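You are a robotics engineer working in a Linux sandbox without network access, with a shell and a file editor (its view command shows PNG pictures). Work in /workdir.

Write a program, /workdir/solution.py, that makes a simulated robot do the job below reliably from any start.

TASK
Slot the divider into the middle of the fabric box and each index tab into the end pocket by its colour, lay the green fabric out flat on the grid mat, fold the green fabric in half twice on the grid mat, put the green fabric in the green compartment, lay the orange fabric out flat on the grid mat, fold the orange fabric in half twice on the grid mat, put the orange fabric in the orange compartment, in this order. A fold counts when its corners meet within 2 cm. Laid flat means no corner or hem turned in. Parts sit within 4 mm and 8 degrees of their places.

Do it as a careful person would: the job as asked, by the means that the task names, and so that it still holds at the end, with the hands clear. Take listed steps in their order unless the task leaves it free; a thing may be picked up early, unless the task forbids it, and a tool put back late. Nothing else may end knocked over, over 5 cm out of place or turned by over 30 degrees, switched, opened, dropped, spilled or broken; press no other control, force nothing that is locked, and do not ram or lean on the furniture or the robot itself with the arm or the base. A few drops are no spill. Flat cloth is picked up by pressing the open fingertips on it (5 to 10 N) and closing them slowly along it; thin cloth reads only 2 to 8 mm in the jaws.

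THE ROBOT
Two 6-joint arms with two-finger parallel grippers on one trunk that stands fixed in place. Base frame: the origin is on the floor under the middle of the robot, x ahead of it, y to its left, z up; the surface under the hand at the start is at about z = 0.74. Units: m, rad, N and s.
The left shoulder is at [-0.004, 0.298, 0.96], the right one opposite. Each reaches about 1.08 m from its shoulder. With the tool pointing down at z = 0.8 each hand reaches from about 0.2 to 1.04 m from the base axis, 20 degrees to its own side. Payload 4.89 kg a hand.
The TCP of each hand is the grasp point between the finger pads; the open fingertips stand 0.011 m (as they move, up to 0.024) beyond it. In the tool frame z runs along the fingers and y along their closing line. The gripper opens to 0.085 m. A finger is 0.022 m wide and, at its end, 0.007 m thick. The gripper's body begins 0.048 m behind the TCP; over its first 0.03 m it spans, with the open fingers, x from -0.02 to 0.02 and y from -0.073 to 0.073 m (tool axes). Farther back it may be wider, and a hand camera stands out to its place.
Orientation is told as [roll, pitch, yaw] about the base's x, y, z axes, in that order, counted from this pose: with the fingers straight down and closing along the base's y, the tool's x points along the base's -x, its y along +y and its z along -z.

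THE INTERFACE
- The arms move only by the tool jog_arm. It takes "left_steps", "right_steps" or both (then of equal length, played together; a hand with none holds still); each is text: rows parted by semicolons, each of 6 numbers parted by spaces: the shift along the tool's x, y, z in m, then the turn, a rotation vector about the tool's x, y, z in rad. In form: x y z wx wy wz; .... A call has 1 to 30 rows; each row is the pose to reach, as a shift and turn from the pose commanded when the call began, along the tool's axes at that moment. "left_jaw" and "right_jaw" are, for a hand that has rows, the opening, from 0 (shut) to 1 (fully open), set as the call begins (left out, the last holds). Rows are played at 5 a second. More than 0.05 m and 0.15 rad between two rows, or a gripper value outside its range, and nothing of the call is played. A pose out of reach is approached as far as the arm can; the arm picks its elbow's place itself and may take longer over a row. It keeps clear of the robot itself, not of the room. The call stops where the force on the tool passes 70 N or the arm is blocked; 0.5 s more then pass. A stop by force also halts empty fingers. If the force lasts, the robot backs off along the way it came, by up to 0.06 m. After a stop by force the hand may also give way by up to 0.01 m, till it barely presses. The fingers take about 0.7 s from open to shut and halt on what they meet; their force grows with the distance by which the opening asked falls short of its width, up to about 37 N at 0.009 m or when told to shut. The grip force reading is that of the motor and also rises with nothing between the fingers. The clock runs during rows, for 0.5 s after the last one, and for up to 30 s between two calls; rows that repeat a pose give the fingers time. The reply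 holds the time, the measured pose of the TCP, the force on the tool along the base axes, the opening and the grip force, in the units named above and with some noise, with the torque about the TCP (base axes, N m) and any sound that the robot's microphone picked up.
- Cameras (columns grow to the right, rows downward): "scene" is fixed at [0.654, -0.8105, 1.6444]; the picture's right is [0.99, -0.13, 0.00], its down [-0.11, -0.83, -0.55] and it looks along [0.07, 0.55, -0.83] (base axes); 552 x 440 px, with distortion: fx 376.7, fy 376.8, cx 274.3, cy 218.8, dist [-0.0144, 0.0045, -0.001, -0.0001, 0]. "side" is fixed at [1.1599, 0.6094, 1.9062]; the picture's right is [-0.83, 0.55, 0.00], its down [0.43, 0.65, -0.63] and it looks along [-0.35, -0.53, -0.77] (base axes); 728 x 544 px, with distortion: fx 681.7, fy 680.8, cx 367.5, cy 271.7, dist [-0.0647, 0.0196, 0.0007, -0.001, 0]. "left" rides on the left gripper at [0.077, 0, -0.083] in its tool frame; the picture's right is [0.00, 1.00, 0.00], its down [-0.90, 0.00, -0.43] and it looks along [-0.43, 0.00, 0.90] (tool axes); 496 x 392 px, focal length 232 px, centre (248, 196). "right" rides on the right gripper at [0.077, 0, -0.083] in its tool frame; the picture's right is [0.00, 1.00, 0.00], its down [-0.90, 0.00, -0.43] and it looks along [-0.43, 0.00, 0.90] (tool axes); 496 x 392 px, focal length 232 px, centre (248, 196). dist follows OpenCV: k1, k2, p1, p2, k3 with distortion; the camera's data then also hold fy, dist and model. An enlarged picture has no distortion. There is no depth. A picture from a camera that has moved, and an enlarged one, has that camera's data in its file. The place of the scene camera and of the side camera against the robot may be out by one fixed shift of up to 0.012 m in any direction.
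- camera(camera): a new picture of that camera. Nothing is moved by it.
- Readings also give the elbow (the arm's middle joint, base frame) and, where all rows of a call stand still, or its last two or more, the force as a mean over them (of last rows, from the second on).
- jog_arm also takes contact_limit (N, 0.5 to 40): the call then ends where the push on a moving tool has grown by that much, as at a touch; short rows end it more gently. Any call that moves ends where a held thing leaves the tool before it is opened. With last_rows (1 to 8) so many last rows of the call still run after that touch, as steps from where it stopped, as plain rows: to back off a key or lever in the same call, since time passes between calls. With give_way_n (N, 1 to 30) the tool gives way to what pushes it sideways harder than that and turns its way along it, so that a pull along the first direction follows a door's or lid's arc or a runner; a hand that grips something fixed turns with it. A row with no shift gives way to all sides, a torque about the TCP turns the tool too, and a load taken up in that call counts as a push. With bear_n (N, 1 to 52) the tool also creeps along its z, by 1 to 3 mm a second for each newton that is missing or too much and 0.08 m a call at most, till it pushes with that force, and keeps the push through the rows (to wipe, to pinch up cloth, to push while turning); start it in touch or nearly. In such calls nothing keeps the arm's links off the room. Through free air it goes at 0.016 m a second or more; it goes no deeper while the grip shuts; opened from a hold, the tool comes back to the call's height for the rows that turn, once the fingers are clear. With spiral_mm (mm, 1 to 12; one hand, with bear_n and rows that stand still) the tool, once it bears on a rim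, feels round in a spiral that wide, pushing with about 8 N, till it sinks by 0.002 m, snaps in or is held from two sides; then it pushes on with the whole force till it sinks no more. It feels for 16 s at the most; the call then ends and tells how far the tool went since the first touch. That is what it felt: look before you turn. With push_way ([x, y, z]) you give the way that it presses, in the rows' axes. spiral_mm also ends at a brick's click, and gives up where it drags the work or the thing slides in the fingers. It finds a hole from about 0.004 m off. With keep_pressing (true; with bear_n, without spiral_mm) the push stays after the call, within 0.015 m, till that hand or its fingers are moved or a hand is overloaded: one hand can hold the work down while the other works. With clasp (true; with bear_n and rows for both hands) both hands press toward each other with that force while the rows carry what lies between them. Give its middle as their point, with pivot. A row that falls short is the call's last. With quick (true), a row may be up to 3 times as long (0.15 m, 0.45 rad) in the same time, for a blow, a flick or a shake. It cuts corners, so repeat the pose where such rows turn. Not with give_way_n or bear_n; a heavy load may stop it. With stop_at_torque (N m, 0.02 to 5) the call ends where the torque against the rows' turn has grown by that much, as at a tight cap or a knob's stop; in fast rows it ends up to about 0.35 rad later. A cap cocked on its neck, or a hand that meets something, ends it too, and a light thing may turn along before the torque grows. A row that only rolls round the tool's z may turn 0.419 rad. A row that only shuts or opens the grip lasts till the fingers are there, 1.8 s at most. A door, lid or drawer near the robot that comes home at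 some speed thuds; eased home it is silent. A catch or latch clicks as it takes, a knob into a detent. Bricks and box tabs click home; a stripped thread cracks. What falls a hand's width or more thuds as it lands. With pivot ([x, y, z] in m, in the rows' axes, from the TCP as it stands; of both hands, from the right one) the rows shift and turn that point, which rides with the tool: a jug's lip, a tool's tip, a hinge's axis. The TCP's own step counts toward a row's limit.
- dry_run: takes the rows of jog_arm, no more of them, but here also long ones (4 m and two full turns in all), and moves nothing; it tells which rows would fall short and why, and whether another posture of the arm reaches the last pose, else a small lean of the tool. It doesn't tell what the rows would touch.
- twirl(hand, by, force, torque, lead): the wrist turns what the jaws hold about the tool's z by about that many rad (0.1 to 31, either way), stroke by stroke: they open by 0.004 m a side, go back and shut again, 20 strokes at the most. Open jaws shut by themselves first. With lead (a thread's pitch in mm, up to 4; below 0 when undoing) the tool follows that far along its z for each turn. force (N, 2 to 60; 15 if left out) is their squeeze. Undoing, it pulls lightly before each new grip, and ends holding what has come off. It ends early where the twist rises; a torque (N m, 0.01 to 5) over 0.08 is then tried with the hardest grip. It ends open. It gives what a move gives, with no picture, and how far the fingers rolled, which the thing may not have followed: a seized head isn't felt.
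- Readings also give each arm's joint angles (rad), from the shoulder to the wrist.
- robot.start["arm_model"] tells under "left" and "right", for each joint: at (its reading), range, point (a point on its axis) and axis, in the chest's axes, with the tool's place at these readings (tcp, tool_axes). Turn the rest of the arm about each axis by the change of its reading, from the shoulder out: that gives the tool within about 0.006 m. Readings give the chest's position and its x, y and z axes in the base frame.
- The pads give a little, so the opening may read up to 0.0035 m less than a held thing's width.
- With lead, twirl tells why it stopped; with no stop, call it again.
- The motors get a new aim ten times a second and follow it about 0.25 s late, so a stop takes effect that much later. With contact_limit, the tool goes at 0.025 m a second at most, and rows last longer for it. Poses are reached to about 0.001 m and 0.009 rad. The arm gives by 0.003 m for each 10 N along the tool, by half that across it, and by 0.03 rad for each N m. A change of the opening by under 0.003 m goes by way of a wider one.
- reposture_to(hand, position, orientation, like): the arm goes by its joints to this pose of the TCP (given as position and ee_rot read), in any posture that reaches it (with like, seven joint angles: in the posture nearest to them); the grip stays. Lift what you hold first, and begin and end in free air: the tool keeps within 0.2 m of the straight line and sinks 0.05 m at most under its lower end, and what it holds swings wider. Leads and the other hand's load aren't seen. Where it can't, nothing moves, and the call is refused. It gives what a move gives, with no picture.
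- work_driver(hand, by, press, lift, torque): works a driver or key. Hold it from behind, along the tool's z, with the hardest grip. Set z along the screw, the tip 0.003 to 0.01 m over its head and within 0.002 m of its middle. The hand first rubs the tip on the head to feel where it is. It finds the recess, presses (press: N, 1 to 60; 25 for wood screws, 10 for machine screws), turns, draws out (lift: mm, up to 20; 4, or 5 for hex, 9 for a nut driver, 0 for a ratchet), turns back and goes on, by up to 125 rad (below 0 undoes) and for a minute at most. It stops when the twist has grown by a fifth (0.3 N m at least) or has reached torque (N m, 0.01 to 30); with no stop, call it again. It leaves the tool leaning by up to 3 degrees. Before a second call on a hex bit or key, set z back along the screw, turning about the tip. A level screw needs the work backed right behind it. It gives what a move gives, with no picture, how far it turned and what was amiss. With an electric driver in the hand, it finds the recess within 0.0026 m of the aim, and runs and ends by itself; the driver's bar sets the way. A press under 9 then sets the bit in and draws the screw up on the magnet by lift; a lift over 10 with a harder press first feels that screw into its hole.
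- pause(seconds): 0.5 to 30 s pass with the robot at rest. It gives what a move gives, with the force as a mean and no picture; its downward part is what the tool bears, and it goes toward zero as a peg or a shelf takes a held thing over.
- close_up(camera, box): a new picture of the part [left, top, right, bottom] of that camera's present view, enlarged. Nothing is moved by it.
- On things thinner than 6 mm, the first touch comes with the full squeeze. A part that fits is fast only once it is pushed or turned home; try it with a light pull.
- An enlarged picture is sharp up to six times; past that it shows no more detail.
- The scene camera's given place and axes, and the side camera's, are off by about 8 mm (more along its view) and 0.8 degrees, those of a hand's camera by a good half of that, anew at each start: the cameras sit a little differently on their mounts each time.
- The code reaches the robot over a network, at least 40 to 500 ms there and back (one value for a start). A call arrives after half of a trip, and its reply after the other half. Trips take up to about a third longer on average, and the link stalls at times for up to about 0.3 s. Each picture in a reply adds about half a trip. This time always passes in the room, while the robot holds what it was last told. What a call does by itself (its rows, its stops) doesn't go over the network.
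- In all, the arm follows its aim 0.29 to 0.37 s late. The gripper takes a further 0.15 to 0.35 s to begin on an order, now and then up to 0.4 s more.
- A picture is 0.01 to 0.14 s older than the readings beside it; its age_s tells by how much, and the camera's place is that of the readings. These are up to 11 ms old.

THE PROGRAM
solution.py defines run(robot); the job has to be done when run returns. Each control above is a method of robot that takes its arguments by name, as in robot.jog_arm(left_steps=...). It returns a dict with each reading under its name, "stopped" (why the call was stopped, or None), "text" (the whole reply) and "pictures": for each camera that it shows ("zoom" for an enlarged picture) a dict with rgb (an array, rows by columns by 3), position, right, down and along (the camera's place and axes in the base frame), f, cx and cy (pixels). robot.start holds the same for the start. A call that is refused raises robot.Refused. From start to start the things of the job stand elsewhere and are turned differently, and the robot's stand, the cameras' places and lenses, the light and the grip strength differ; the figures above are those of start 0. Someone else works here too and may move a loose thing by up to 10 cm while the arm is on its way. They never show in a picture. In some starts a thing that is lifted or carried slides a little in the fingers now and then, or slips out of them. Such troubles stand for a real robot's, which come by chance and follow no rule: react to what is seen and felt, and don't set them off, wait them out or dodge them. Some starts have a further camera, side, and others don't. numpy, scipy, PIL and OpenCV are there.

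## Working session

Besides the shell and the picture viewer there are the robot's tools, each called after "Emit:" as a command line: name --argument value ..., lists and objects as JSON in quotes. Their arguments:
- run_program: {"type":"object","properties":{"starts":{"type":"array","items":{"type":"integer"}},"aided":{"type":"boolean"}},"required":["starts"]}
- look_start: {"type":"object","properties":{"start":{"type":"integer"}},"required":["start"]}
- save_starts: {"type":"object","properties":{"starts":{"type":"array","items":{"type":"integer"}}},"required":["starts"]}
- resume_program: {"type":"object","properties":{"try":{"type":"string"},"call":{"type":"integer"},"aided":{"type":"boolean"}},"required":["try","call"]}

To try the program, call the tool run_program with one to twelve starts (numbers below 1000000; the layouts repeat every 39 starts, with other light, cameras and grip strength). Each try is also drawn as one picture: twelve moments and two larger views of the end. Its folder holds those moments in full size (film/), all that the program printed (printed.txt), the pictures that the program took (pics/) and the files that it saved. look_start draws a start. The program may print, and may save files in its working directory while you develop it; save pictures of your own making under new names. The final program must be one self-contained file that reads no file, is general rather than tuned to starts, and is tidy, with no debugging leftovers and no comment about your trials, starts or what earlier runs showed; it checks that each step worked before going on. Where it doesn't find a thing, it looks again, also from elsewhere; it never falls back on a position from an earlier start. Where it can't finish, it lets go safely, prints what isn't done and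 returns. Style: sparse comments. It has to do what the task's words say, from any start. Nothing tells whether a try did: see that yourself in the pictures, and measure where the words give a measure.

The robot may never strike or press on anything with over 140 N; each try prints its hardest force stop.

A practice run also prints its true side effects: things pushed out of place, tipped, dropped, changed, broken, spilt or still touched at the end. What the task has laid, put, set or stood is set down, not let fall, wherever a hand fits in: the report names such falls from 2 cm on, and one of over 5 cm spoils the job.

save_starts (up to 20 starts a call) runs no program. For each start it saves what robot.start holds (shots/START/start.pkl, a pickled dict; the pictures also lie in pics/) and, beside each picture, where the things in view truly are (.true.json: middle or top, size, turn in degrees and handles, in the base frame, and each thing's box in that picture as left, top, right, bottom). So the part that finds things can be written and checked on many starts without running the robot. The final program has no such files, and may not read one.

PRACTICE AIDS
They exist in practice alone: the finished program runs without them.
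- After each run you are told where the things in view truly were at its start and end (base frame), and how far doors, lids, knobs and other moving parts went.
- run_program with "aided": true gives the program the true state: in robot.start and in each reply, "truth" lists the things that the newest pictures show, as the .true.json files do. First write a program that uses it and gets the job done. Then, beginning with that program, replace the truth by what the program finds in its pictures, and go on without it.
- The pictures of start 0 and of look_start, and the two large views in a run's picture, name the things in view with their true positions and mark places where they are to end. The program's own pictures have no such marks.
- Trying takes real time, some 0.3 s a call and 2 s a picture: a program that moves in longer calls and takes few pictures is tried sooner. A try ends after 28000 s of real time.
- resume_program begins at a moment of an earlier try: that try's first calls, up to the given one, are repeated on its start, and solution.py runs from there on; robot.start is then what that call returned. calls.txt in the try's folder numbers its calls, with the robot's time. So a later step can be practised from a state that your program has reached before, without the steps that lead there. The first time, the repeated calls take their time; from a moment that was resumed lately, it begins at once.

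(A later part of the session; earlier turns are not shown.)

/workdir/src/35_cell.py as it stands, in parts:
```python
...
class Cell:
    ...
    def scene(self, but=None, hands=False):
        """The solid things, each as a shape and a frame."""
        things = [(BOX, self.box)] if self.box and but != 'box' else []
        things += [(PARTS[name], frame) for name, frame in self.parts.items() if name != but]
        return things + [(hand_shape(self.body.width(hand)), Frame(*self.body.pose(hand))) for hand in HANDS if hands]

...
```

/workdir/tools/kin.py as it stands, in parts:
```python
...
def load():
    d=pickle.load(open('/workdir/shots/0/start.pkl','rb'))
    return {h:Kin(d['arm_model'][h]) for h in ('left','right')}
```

```bash
cd /workdir; cp body.py body_drop23.py; cat body_cloth19.py; grep -h "fold\|true\|stow\|TRUE" runs/018_start*/notes.txt | cut -c1-220 | head -64
```

```text
TIME_LIMIT=290
class Cell:
    def __init__(s,robot):
        s.body,s.eyes,s.mat=quick_setup(robot); s.chance=np.random.default_rng(START)
        d=thing(robot.start.get('truth'),'divider') or dict(centre=[.97,-.267,.779],yaw=-123.)
        s.rack=Frame.flat(at_height(d['centre'],.74),np.radians(d['yaw']))
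    def park(s,h): return park_pose(s.body,h)
    def free(s,p): return s.mat.local(p)[...,1]<0.19
    def find_heap(s,c): return np.array([.62,-.47,.74] if c=='green' else [.79,-.54,.74])
    def clear(s,p,R,opening=0.034):
        H=np.vstack([Arm.HAND,[[0,k*(opening/2+d),z,r] for k in(1,-1) for d,z,r in((.003,.005,.012),(.012,-.03,.018))]])
        c=s.mat.local(p+H[:,:3]@R.T); r=H[:,3]
        k=s.rack.local(p+H[:,:3]@R.T)
        if ((abs(k[:,0])<.092+r)&(abs(k[:,1]+.022)<.04+r)&(k[:,2]-r<.072)).any(): return False
        return not ((c[:,1]+r>0.188)&(c[:,2]-r<0.052)).any()
    def snapshot(s,tag):
        c=s.eyes.fixed[-1]; s.eyes.look(c,[s.body.pose(h)[0]+dz*UP for h in HANDS for dz in (0,-0.25) if s.body.width(h)<0.02],0.08,tag=tag)
def chain(robot):
    cell=Cell(robot); mat=cell.mat; U,V=mat.R[:,0],mat.R[:,1]
    global ASTRIDE,GATHER,ASIDE,OVER
    col='orange'; ASTRIDE=START%3==2; GATHER=[.034,.05,.05][START%3]; ASIDE=[0,0,.012][START%3]; OVER=[.068,.1][START%2]
    f=Fabric(cell,col)
    cloth=f.spread(f.survey(cell.find_heap(col)))
    packet=f.fold(cloth,-.07 if col=='green' else .06)
    floor=Frame.flat([.719,.069,.746] if col=='green' else [.891,.042,.746],np.radians(-9))
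    f.stow(packet,floor)
    b,e=cell.body,cell.eyes
    peek(b,e,'left',floor.p,-UP+0.35*b.arms['left'].outward(floor.p),0.33,0.11,'stowed')
    note('DONE')
def run(robot):
    try: chain(robot)
    except Exception: note(traceback.format_exc())
    savelog()
[72 168 651] fold [2. 4. 3. 9.] True
[88 209 846] fold [ 3.  4.  7. 25.] True
[119 218 927] fold [ 5. 17.  7. 19.] False
[136 246 1108] fold [-0. 10.  6. 30.] True
[94 167 674] fold [ 4.  1.  7. 12.] True
[110 203 839] fold [ 2. 12.  4. 21.] False
[204 359 1389] fold [-0.  3.  5.  8.] True
[221 385 1457] fold [ 1. 14. 18. 25.] False
[86 166 664] fold [ 9.  6.  7. 16.] True
[102 202 827] fold [20. 74. 30. 23.] False
[92 178 701] fold [1. 1. 3. 8.] True
[109 203 816] fold [-0.  7.  8. 31.] True
[72 186 741] fold [ 6.  3.  3. 10.] True
[88 230 951] fold [-0.  5.  3. 22.] True
[102 194 792] fold [ 1. 11. 10. 17.] True
[119 222 920] fold [ 5.  4.  9. 31.] True
[158 288 1103] fold [ 2.  3.  3. 10.] True
[174 327 1291] fold [-2. 19. 15. 31.] False
[77 163 647] fold [ 4.  4.  4. 10.] True
[94 190 792] fold [-1.  2.  6. 30.] True
[92 171 597] fold [ 1.  3. 10. 15.] True
[108 210 798] fold [ 0. 15. 16. 30.] False
[93 178 696] fold [ 3.  4.  5. 31.] True
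[110 205 828] fold [ 6.  5.  6. 31.] True
```

```bash
cd /workdir; cat tools/seq2.py | head -50; python3 -c "
import json,glob
for t in json.load(open(glob.glob('shots/0/pics/*scene.true.json')[0]))['things']:
    if 'fabric' in t['name'] or 'mat' in t['name'] or 'comp' in t['name']: print(t)
" | cut -c1-500
```

```text
from lib import *
# seq2.py run size out mode starts...   mode: p = pictures, h = with heights, s = with sheets
run,size,out,mode=sys.argv[1],int(sys.argv[2]),sys.argv[3],sys.argv[4]
MT=Frame.flat([.725,-.226,.74],np.radians(-9))
ims=[];L=[]; n=1920//size
for s in sys.argv[5:]:
    lg=log(f'{run}_start{s}'); row=[]; hs=[]
    for k,e in enumerate(lg):
        if e['tag']=='sheet' and 's' in mode: row.append((e['pic']['rgb'],'')); hs.append((np.zeros((9,9,3),np.uint8),''))
        if e['tag']!='survey' or k+2>=len(lg) or lg[k+1]['tag']!='slant': continue
        v=asview(e); col=e.get('colour') or ['green','orange'][int(s)%2]; near=v.on_plane(v.size/2,.742)
        if 'f' in mode and norm(near-MT.p)>.15: continue
        c=Cloth(v,col,near,free=lambda p:MT.local(p)[...,1]<.19)
        ch=Chart(at_height((c.edge.min(0)+c.edge.max(0))/2,.742),(.165,.175),.001,np.radians(-9))
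        im=cv2.remap(v.rgb,v.project(ch.points).astype(np.float32),None,cv2.INTER_LINEAR)
        im=np.clip(im*(170/max(np.percentile(im,85),60)),0,255).astype(np.uint8)
        for p,d in e.get('grips',[]):
            w=np.cross(UP,d)*.011
            for sg in(1,-1): cv2.line(im,*(tuple(int(x) for x in ch.cell(p+sg*d*.02+t*w)) for t in(1,-1)),(255,0,255),3)
        for a,b,d,inw in e.get('strokes',[]):
            P=lambda p:tuple(int(x) for x in ch.cell(p)); cl=(255,0,0) if inw else (255,255,0)
            cv2.arrowedLine(im,P(b),P(d),cl,1); cv2.circle(im,P(a),3,cl,-1)
        row.append((im[::-1],'%s/%d %.0fs %.3f'%(s,k,e['read']['time'],c.area)))
        if 'h' in mode:
            c.add_relief([v,asview(lg[k+1]),asview(lg[k+2])],MT); z=sample(c.height,c.map.cell(ch.points))
            col=cv2.applyColorMap(np.clip((z+.001)/.012*255,0,255).astype(np.uint8),cv2.COLORMAP_TURBO)[...,::-1].copy()
            col[~sample(c.mask,c.chart.cell(ch.points),0)]//=3; hs.append((col[::-1],''))
    for r in (row,hs)[:1+('h' in mode)]:
        r+=[(np.zeros((9,9,3),np.uint8),'')]*(-len(r)%n); ims+=[x[0] for x in r]; L+=[x[1] for x in r]
mont(ims,n,size,int(size*1.06),out,L)
{'name': 'green fabric', 'centre': [0.62, -0.487, 0.755], 'corners': [[0.594, -0.375, 0.74], [0.559, -0.474, 0.761], [0.633, -0.577, 0.743], [0.677, -0.532, 0.755]], 'top_z': 0.785, 'box': [218, 272, 271, 348]}
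{'name': 'grid mat', 'top': [0.725, -0.226, 0.74], 'size': [0.35, 0.32], 'yaw': -99.0}
{'name': 'green compartment', 'top': [0.719, 0.069, 0.746], 'size': [0.162, 0.158], 'yaw': -99.0}
{'name': 'orange fabric', 'centre': [0.807, -0.548, 0.756], 'corners': [[0.801, -0.457, 0.744], [0.727, -0.656, 0.74], [0.771, -0.671, 0.741], [0.865, -0.477, 0.745]], 'top_z': 0.792, 'box': [301, 288, 357, 383]}
{'name': 'orange compartment', 'top': [0.891, 0.042, 0.746], 'size': [0.162, 0.158], 'yaw': -99.0}
{'name': 'fabric box', 'centre': [0.805, 0.055, 0.765], 'size': [0.18, 0.367, 0.05], 'yaw': -99.0, 'tilt': 0, 'foot_top_z': [0.74, 0.79], 'box': [228, 113, 346, 166]}
```

```bash
cd /workdir; cat tools/fake.py tools/fakerun.py | cut -c1-220
```

```text
"""Kinematics-only stand-in, to catch plain coding errors before a real try."""
from lib import *
class Fake:
    class Refused(Exception): pass
    def __init__(s,n=0):
        s.start=start(n); s.r=dict(s.start); s._n=0; s.b=Body(s); s.mount=Eyes(s.b).mounts; s.scenes=[]; s.k=0; s.minroom=1
    def jog_arm(s,**k):
        s._n+=1; s.r=dict(s.r); n=0; s.b.now=s.r; allp={h:[s.b.pose(h)] for h in HANDS}
        for h in HANDS:
            if h+'_steps' not in k: continue
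            rows=np.array([r.split() for r in k[h+'_steps'].split(';')],float); n=len(rows); assert n<=30
            s.b.now=s.r; p,R=s.b.pose(h); last=(p,R); lq=s.b.joints(h)
            for r in rows:
                P,Q=p+R@r[:3],R@turn(r[3:]); m=3 if k.get('quick') else 1
                assert norm(P-last[0])<=.05*m and norm(rotvec(last[1].T@Q))<=.15*m,(h,'step',norm(P-last[0]),norm(rotvec(last[1].T@Q)))
                q=s.b.arms[h].solve(P,Q,spare=0.0)
                if q is None: print('  UNREACHABLE',s._n,h,P)
                else:
                    if np.abs(q-lq)[:5].max()>.8: print('  JUMP',s._n,h,lq,q)
                    lq=q; pts=s.b.arms[h].forward(q)[2]
                    if pts[3:,2].min()<.87: print('  LOW WRIST',s._n,h,pts[3:].round(2).tolist())
                last=(P,Q); allp[h].append(last)
            s.r[h+'_position']=[round(float(x),5) for x in P]; s.r[h+'_ee_rot']=[round(float(x),5) for x in Rotation.from_matrix(Q@TOOL_DOWN).as_euler('xyz')]; s.r[h+'_joint angles']=list(np.insert(lq,2,0))
            if h+'_jaw' in k:
                if k[h+'_jaw']>0 and s.r[h+'_gripper_width']<.003: s.pending=True
                s.r[h+'_gripper_width']=max(k[h+'_jaw']*.085,.002)
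        rm=[s.b.room({h:allp[h][min(i,len(allp[h])-1)] for h in HANDS}) for i in range(0,n+1,2)]; rm=[x for x in rm if x>-1]
        if rm and min(rm)<0.015: print('  ROOM',s._n,round(min(rm),3))
        if getattr(s,'pending',0): s.k+=1; s.pending=False
        s.r['time']+=n/5+.8; return s.r
    def pause(s,seconds): s._n+=1; s.r['time']+=seconds+.5; return s.r
    def camera(s,camera): return s.close_up(camera,None)
    def close_up(s,camera,box):
        s._n+=1; pic=dict(s.start['pictures'][camera]); s.b.now=s.r
        if camera in HANDS:
            F=Frame(*s.b.pose(camera)).holding(s.mount[camera]); pic.update(position=F.p,right=F.R[:,0],down=F.R[:,1],along=F.R[:,2])
        v=View(pic); px=np.stack(np.meshgrid(np.arange(v.size[0]),np.arange(v.size[1])),-1); M=Frame.flat([.725,-.226,.74],np.radians(-9))
        l=M.local(v.on_plane(px,.74)); im=np.full(pic['rgb'].shape,150,np.uint8)
        im[(np.abs(l[...,0])<.16)&(np.abs(l[...,1])<.175)]=(70,105,150)
        if s.scenes and s._n>6:
            u,w,a,hu,hv,cut=s.scenes[min(s.k+(camera=='left' and s.r['right_gripper_width']<.003),len(s.scenes)-1)]; c=Frame.flat([u,w,0],a).local(l)
            m=(np.abs(c[...,0])<hu)&(np.abs(c[...,1])<hv)&(c[...,0]+c[...,1]>-cut)
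            im[m]=(70,120,70) if s.green else (170,95,55); im[m&((c[...,0]+hu)%.018>.009)&((c[...,0]+hu)%.018<.014)&(c[...,0]<hu-.008)]=150
        pic['rgb']=cv2.GaussianBlur(im,(0,0),.6); return dict(pictures={camera:pic})
import sys,os; sys.path.insert(0,'/workdir/tools')
from fake import *
os.makedirs('/tmp/fk',exist_ok=True); os.chdir('/tmp/fk')
for n in map(int,sys.argv[1:]):
    if os.path.exists('notes.txt'): os.remove('notes.txt')
    G={}; exec(compile(open('/workdir/solution.py').read(),'sol','exec'),G); G['START']=n
    f=Fake(n); f.green="col='green'" in open('/workdir/body.py').read()
    f.scenes=[(-.06,-.26,1,.05,.05,1) if f.green else (.1,-.33,-1.3,.05,.05,1),(-.03,-.02,.78 if n%4<2 else 2.36,.122,.122,0),(.05,.0,.15,.122,.122,1),(0,0,.15,.122,.122,1),(-.02,.0,.1,.061,.122,1),(-.07 if f.green else 
    G['run'](f); print(os.popen("grep -v -E 'pinched|pull' notes.txt | cut -c1-200").read())
```

```bash
cd /workdir && ls && wc -l src/*.py && cat src/00_core.py
```

```text
__pycache__
base.py
body.py
body_cloth19.py
body_drop23.py
body_rigid20.py
mk.sh
old_chain.py
old_chain2.py
old_cloth13.py
old_cloth16.py
old_cloth17.py
old_cloth19.py
old_fabric11.py
old_fabric12.py
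old_fabric13.py
old_fabric14.py
old_fabric15.py
old_fabric16.py
old_fabric17.py
old_fabric18.py
old_fabric19.py
pics
runs
shots
solution.py
src
start0
tools
view
   288 src/00_core.py
   306 src/10_vision.py
   191 src/20_solids.py
   244 src/30_cloth.py
   125 src/35_cell.py
   359 src/38_fitter.py
   435 src/40_fabric.py
    47 src/dev.py
    59 src/dev2.py
  2054 total
"""Fits the divider and index tabs into the fabric box, then spreads, folds and stows both fabrics."""
import collections
import copy
import itertools

import cv2
import numpy as np
from scipy import ndimage
from scipy.optimize import least_squares
from scipy.spatial.transform import Rotation

HANDS = ('left', 'right')
UP = np.array([0.0, 0.0, 1.0])
TOOL_DOWN = np.diag([-1.0, 1.0, -1.0])
FULL_OPEN = 0.085
FINGERTIP = 0.0245


class Trouble(Exception):
    """A step that did not work."""


# ---------------------------------------------------------------- geometry

def unit(v):
    v = np.asarray(v, float)
    return v / max(np.linalg.norm(v), 1e-12)


def norm(v):
    return float(np.linalg.norm(v))


def turn(v):
    return cv2.Rodrigues(np.array(v, float))[0]


def rotvec(R):
    return Rotation.from_matrix(R).as_rotvec()


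def heading(angle):
    return np.array([np.cos(angle), np.sin(angle), 0.0])


def bearing(v):
    return float(np.arctan2(v[1], v[0]))


def wrap(angle, period=2 * np.pi):
    return (angle + period / 2) % period - period / 2


def at_height(p, z):
    return np.array([p[0], p[1], z])


def level(v):
    return unit(at_height(v, 0.0))


def tool_frame(fingers, closing):
    z = unit(fingers)
    y = unit(np.asarray(closing, float) - z * np.dot(closing, z))
    return np.column_stack([np.cross(y, z), y, z])


def leaning(closing, lean=0.0):
    """Fingers down and closing along a level line, leant about it away from the camera's side."""
    return tool_frame(-UP, closing) @ turn([0.0, -lean, 0.0])


def flipped(R):
    return R @ np.diag([-1.0, -1.0, 1.0])


def raised(pose, by):
    return pose[0] + by * UP, pose[1]


def other(hand):
    return HANDS[hand == 'left']


def eased(n):
    s = np.arange(1, n + 1) / n
    return s * s * (3 - 2 * s)


class Arm:
    """Kinematics of one arm, from the model in the start's readings."""
    JOINTS = [0, 1, 3, 4, 5, 6]
    LINKS = [0.075, 0.075, 0.065, 0.058, 0.05]
    HAND = np.array([[0, 0, 0.008, 0.016], [0, -0.028, -0.028, 0.018], [0, 0.028, -0.028, 0.018], [0, -0.048, -0.06, 0.023],
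                     [0, 0.048, -0.06, 0.023], [0, 0, -0.085, 0.043], [0.077, 0, -0.088, 0.028], [-0.042, 0, -0.075, 0.024]])

    def __init__(self, model, chest, axes):
        axes = np.array(axes, float)
        self.at = np.array(model['at'])[self.JOINTS]
        self.limits = np.array(model['range'])[self.JOINTS]
        self.points = np.array(model['point'])[self.JOINTS] @ axes + chest
        self.axes = np.array([unit(a) for a in np.array(model['axis'])[self.JOINTS] @ axes])
        self.tcp = np.array(model['tcp']) @ axes + chest
        self.R = (np.array(model['tool_axes']) @ axes).T
        self.base = self.points[0]
        self.hand_length = np.dot(self.tcp - self.points[4], self.R[:, 2])
        self.wrist = self.tcp - self.hand_length * self.R[:, 2]
        self.normal = self.axes[1]
        self.in_plane = UP + 1j * np.cross(self.normal, UP)
        self.senses = np.sign(np.r_[self.axes[0] @ UP, self.axes[1:4] @ self.normal, 1, 1])
        self.wrist_side = np.sign(np.cross(self.R[:, 2], self.normal) @ self.axes[4])
        self.sixth_by_fifth = np.cross(self.axes[4], self.axes[5])

    def forward(self, q):
        R, t, points, axes = np.eye(3), np.zeros(3), [], []
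        for point, axis, change in zip(self.points, self.axes, q - self.at):
            points.append(R @ point + t)
            axes.append(R @ axis)
            Q = cv2.Rodrigues(axes[-1] * change)[0]
            R, t = Q @ R, Q @ (t - points[-1]) + points[-1]
        return R @ self.tcp + t, R @ self.R, np.array(points), np.array(axes)

    def solve(self, p, R, spare=0.1, any_roll=False):
        """Joint angles for a pose in the arm's first posture, or None if a joint would be near its end."""
        wrist = p - self.hand_length * R[:, 2] - self.base
        offset = (self.wrist - self.base) @ self.normal / np.hypot(*wrist[:2])
        swing = bearing(wrist) + np.arccos(np.clip(offset, -1, 1)) - bearing(self.normal)
        back = turn(-swing * UP)
        pitch = np.angle(-1j * self.wrist_side * (back @ R[:, 2] @ self.in_plane) / (self.axes[4] @ self.in_plane))
        shoulder, upper, fore = np.diff(self.points[:4], axis=0) @ self.in_plane
        target = back @ wrist @ self.in_plane - shoulder + (self.points[3] - self.wrist) @ self.in_plane * np.exp(1j * pitch)
        cosine = (abs(target) ** 2 - abs(upper) ** 2 - abs(fore) ** 2) / abs(2 * upper * fore)
        if abs(cosine) > 1:
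            return None
        elbow = np.copysign(np.arccos(cosine), np.angle(fore / upper)) - np.angle(fore / upper)
        lift = np.angle(target / (upper + fore * np.exp(1j * elbow)))
        rest = turn(-pitch * self.normal) @ back @ R @ self.R.T
        fifth, sixth = rest @ self.axes[5], self.axes[4] @ rest
        changes = [swing, lift, elbow, pitch - lift - elbow, np.arctan2(fifth @ self.sixth_by_fifth, fifth @ self.axes[5]),
                   np.arctan2(sixth @ self.sixth_by_fifth, sixth @ self.axes[4])]
        middle = self.limits.mean(1)
        q = middle + wrap(self.at + self.senses * changes - middle)
        room = self.limits[:, 1] - middle - np.abs(q - middle)
        return q if room[:5 if any_roll else 6].min() > spare and room[2] > 2 * spare else None

    def outward(self, p):
        return level(p - self.base)

    def balls(self, p, R):
        """The forearm, wrist and hand at a pose as rows of centre and radius; None if out of reach."""
        q = self.solve(p, R)
        if q is None:
            return None
        joints = np.column_stack([np.vstack([self.forward(q)[2][2:5], p - np.outer([self.hand_length, 0.13], R[:, 2])]), self.LINKS])
        links = [np.linspace(a, b, 2 + int(norm(b - a) / 0.04)) for a, b in zip(joints, joints[1:])]
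        return np.vstack(links + [np.column_stack([p + self.HAND[:, :3] @ R.T, self.HAND[:, 3]])])


# ---------------------------------------------------------------- motion

class Body:
    """The robot's readings and moves, in the base frame."""

    def __init__(self, robot):
        self.robot = robot
        self.now = start = robot.start
        self.jaws = {hand: FULL_OPEN for hand in HANDS}
        self.arms = {h: Arm(start['arm_model'][h], start['chest position'], start['chest axes']) for h in HANDS}

    def pose(self, hand):
        R = Rotation.from_euler('xyz', self.now[hand + '_ee_rot']).as_matrix() @ TOOL_DOWN
        return np.array(self.now[hand + '_position']), R

    def joints(self, hand):
        return np.array(self.now[hand + '_joint angles'])[Arm.JOINTS]

    def width(self, hand):
        return self.now[hand + '_gripper_width']

    def force(self, hand):
        return np.array(self.now[hand + '_wrist_force'])

    def wait(self, seconds):
        self.now = self.robot.pause(seconds=seconds)

    def play(self, paths, jaws=None, **options):
        """Plays a list of poses for each hand; returns why it was stopped, if it was."""
        first, length = 0, max(len(path) for path in paths.values())
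        paths = {hand: path + path[-1:] * (length - len(path)) for hand, path in paths.items()}
        while first < length:
            for hand, path in paths.items():
                p0, R0 = self.pose(hand)
                rows = [np.r_[R0.T @ (p - p0), rotvec(R0.T @ R)] for p, R in path[first:first + 30]]
                options[hand + '_steps'] = ';'.join(' '.join('%.5f' % v for v in row) for row in rows)
                if jaws and hand in jaws:
                    self.jaws[hand] = jaws[hand]
                    options[hand + '_jaw'] = float(np.clip(jaws[hand] / FULL_OPEN, 0, 1))
            self.now = self.robot.jog_arm(**options)
            stopped = self.now['stopped']
            if stopped and 'left the tool' in stopped and all(self.jaws[hand] for hand in paths):
                first += max(1, int(np.argmin([sum(norm(path[i][0] - self.pose(hand)[0]) for hand, path in paths.items())
                                               for i in range(first, min(first + 30, length))])))
            elif stopped:
                return stopped
            else:
                first += 30
        return None

    def leg(self, hand, start, goal):
        """A straight line between poses, as a function of 0..1; a large turn goes the wrist's way."""
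        (p0, R0), (p, R), arm = start, goal, self.arms[hand]
        w = rotvec(R0.T @ R)
        first, last = (arm.solve(p0, R0, spare=-0.1), arm.solve(p, R)) if norm(w) > 0.5 else (None, None)
        if first is None or last is None:
            return lambda s: (p0 + s * (p - p0), R0 @ turn(s * w))
        return lambda s: (p0 + s * (p - p0), arm.forward(first + s * (last - first))[1])

    def sweep(self, routes, speed=0.22, jaws=None, ease=False, **options):
        """Takes each hand through its list of poses, in step with the other."""
        legs, lengths = [], []
        here = {hand: self.pose(hand) for hand in routes}
        for i in range(max(len(route) for route in routes.values())):
            goals = {hand: route[min(i, len(route) - 1)] for hand, route in routes.items()}
            legs.append({hand: self.leg(hand, here[hand], goals[hand]) for hand in routes})
            here, rows = goals, 0.01
            for leg in legs[-1].values():
                poses = [leg(s) for s in np.linspace(0, 1, 7)]
                for (p, R), (q, Q) in zip(poses, poses[1:]):
                    rows = max(rows, 6 * norm(q - p) / (0.2 * speed), 6 * norm(rotvec(R.T @ Q)) / 0.135)
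            lengths.append(rows if ease else np.ceil(rows))
        ends = np.r_[0, np.cumsum(lengths)]
        times = ends[-1] * eased(int(np.ceil(1.5 * ends[-1]))) if ease else np.arange(1, ends[-1] + 1)
        index = np.clip(np.searchsorted(ends, times) - 1, 0, len(legs) - 1)
        paths = {hand: [legs[i][hand]((t - ends[i]) / lengths[i]) for i, t in zip(index, times)] for hand in routes}
        return self.play(paths, jaws, **options)

    def move(self, hand, p, R=None, speed=0.22, jaw=None, **options):
        goal = np.asarray(p, float), self.pose(hand)[1] if R is None else R
        return self.sweep({hand: [goal]}, speed, None if jaw is None else {hand: jaw}, **options)

    def travel(self, goals, jaws=None):
        """Takes the hands through free air, by the way that best keeps the arms apart."""
        here = {hand: self.pose(hand) for hand in HANDS}
        there = {**here, **goals}
        apart = lambda poses: {h: (p + 0.04 * UP - 0.09 * self.arms[h].outward(p), R) if h in goals else (p, R)
                               for h, (p, R) in poses.items()}
        enough, best = min(0.04, self.room(here) - 0.003, self.room(there) - 0.003), (-np.inf, None)
        for way in ([there], [apart(here), there], [apart(there), there], [apart(here), apart(there), there]):
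            legs = [{hand: self.leg(hand, a[hand], b[hand]) for hand in HANDS} for a, b in zip([here] + way, way)]
            room = min(self.room({hand: leg[hand](s) for hand in HANDS}) for leg in legs for s in (0.2, 0.4, 0.6, 0.8))
            best = max(best, (room, way), key=lambda option: option[0])
            if room >= enough:
                break
        stopped = self.sweep({hand: [poses[hand] for poses in best[1]] for hand in goals}, jaws=jaws)
        if stopped or not all(self.is_at(hand, *goal) for hand, goal in goals.items()):
            raise Trouble(stopped or 'an arm fell short')

    def is_at(self, hand, p, R):
        q, Q = self.pose(hand)
        return norm(q - p) < 0.012 and norm(rotvec(R.T @ Q)) < 0.06

    def stay(self, hands, rows=3, jaw=None, **options):
        jaws = None if jaw is None else {h: jaw for h in hands}
        return self.play({h: [self.pose(h)] * rows for h in hands}, jaws, **options)

    def settle(self, hand, p, R):
        """Makes up for what a longer move has missed."""
        for _ in range(3):
            q, Q = self.pose(hand)
            if norm(q - p) < 0.0004 and norm(rotvec(R.T @ Q)) < 0.003:
                return
            self.move(hand, p, R, 0.06)

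    def in_reach(self, hand, p, R):
        """The pose leant outward no more than the reach asks."""
        arm = self.arms[hand]
        for lean in np.arange(0.0, 0.8, 0.05):
            Q = turn(lean * np.cross(arm.outward(p), UP)) @ R
            if arm.solve(p + 0.008 * arm.outward(p), Q) is not None:
                return p, Q
        raise Trouble('a place is out of reach')

    def room(self, poses):
        """The gap between the arms with both hands at these poses; negative if one is out of reach."""
        left, right = (self.arms[hand].balls(*poses[hand]) for hand in HANDS)
        if left is None or right is None:
            return -1.0
        return float((np.linalg.norm(left[:, None, :3] - right[:, :3], axis=2) - left[:, 3:] - right[:, 3]).min())
```

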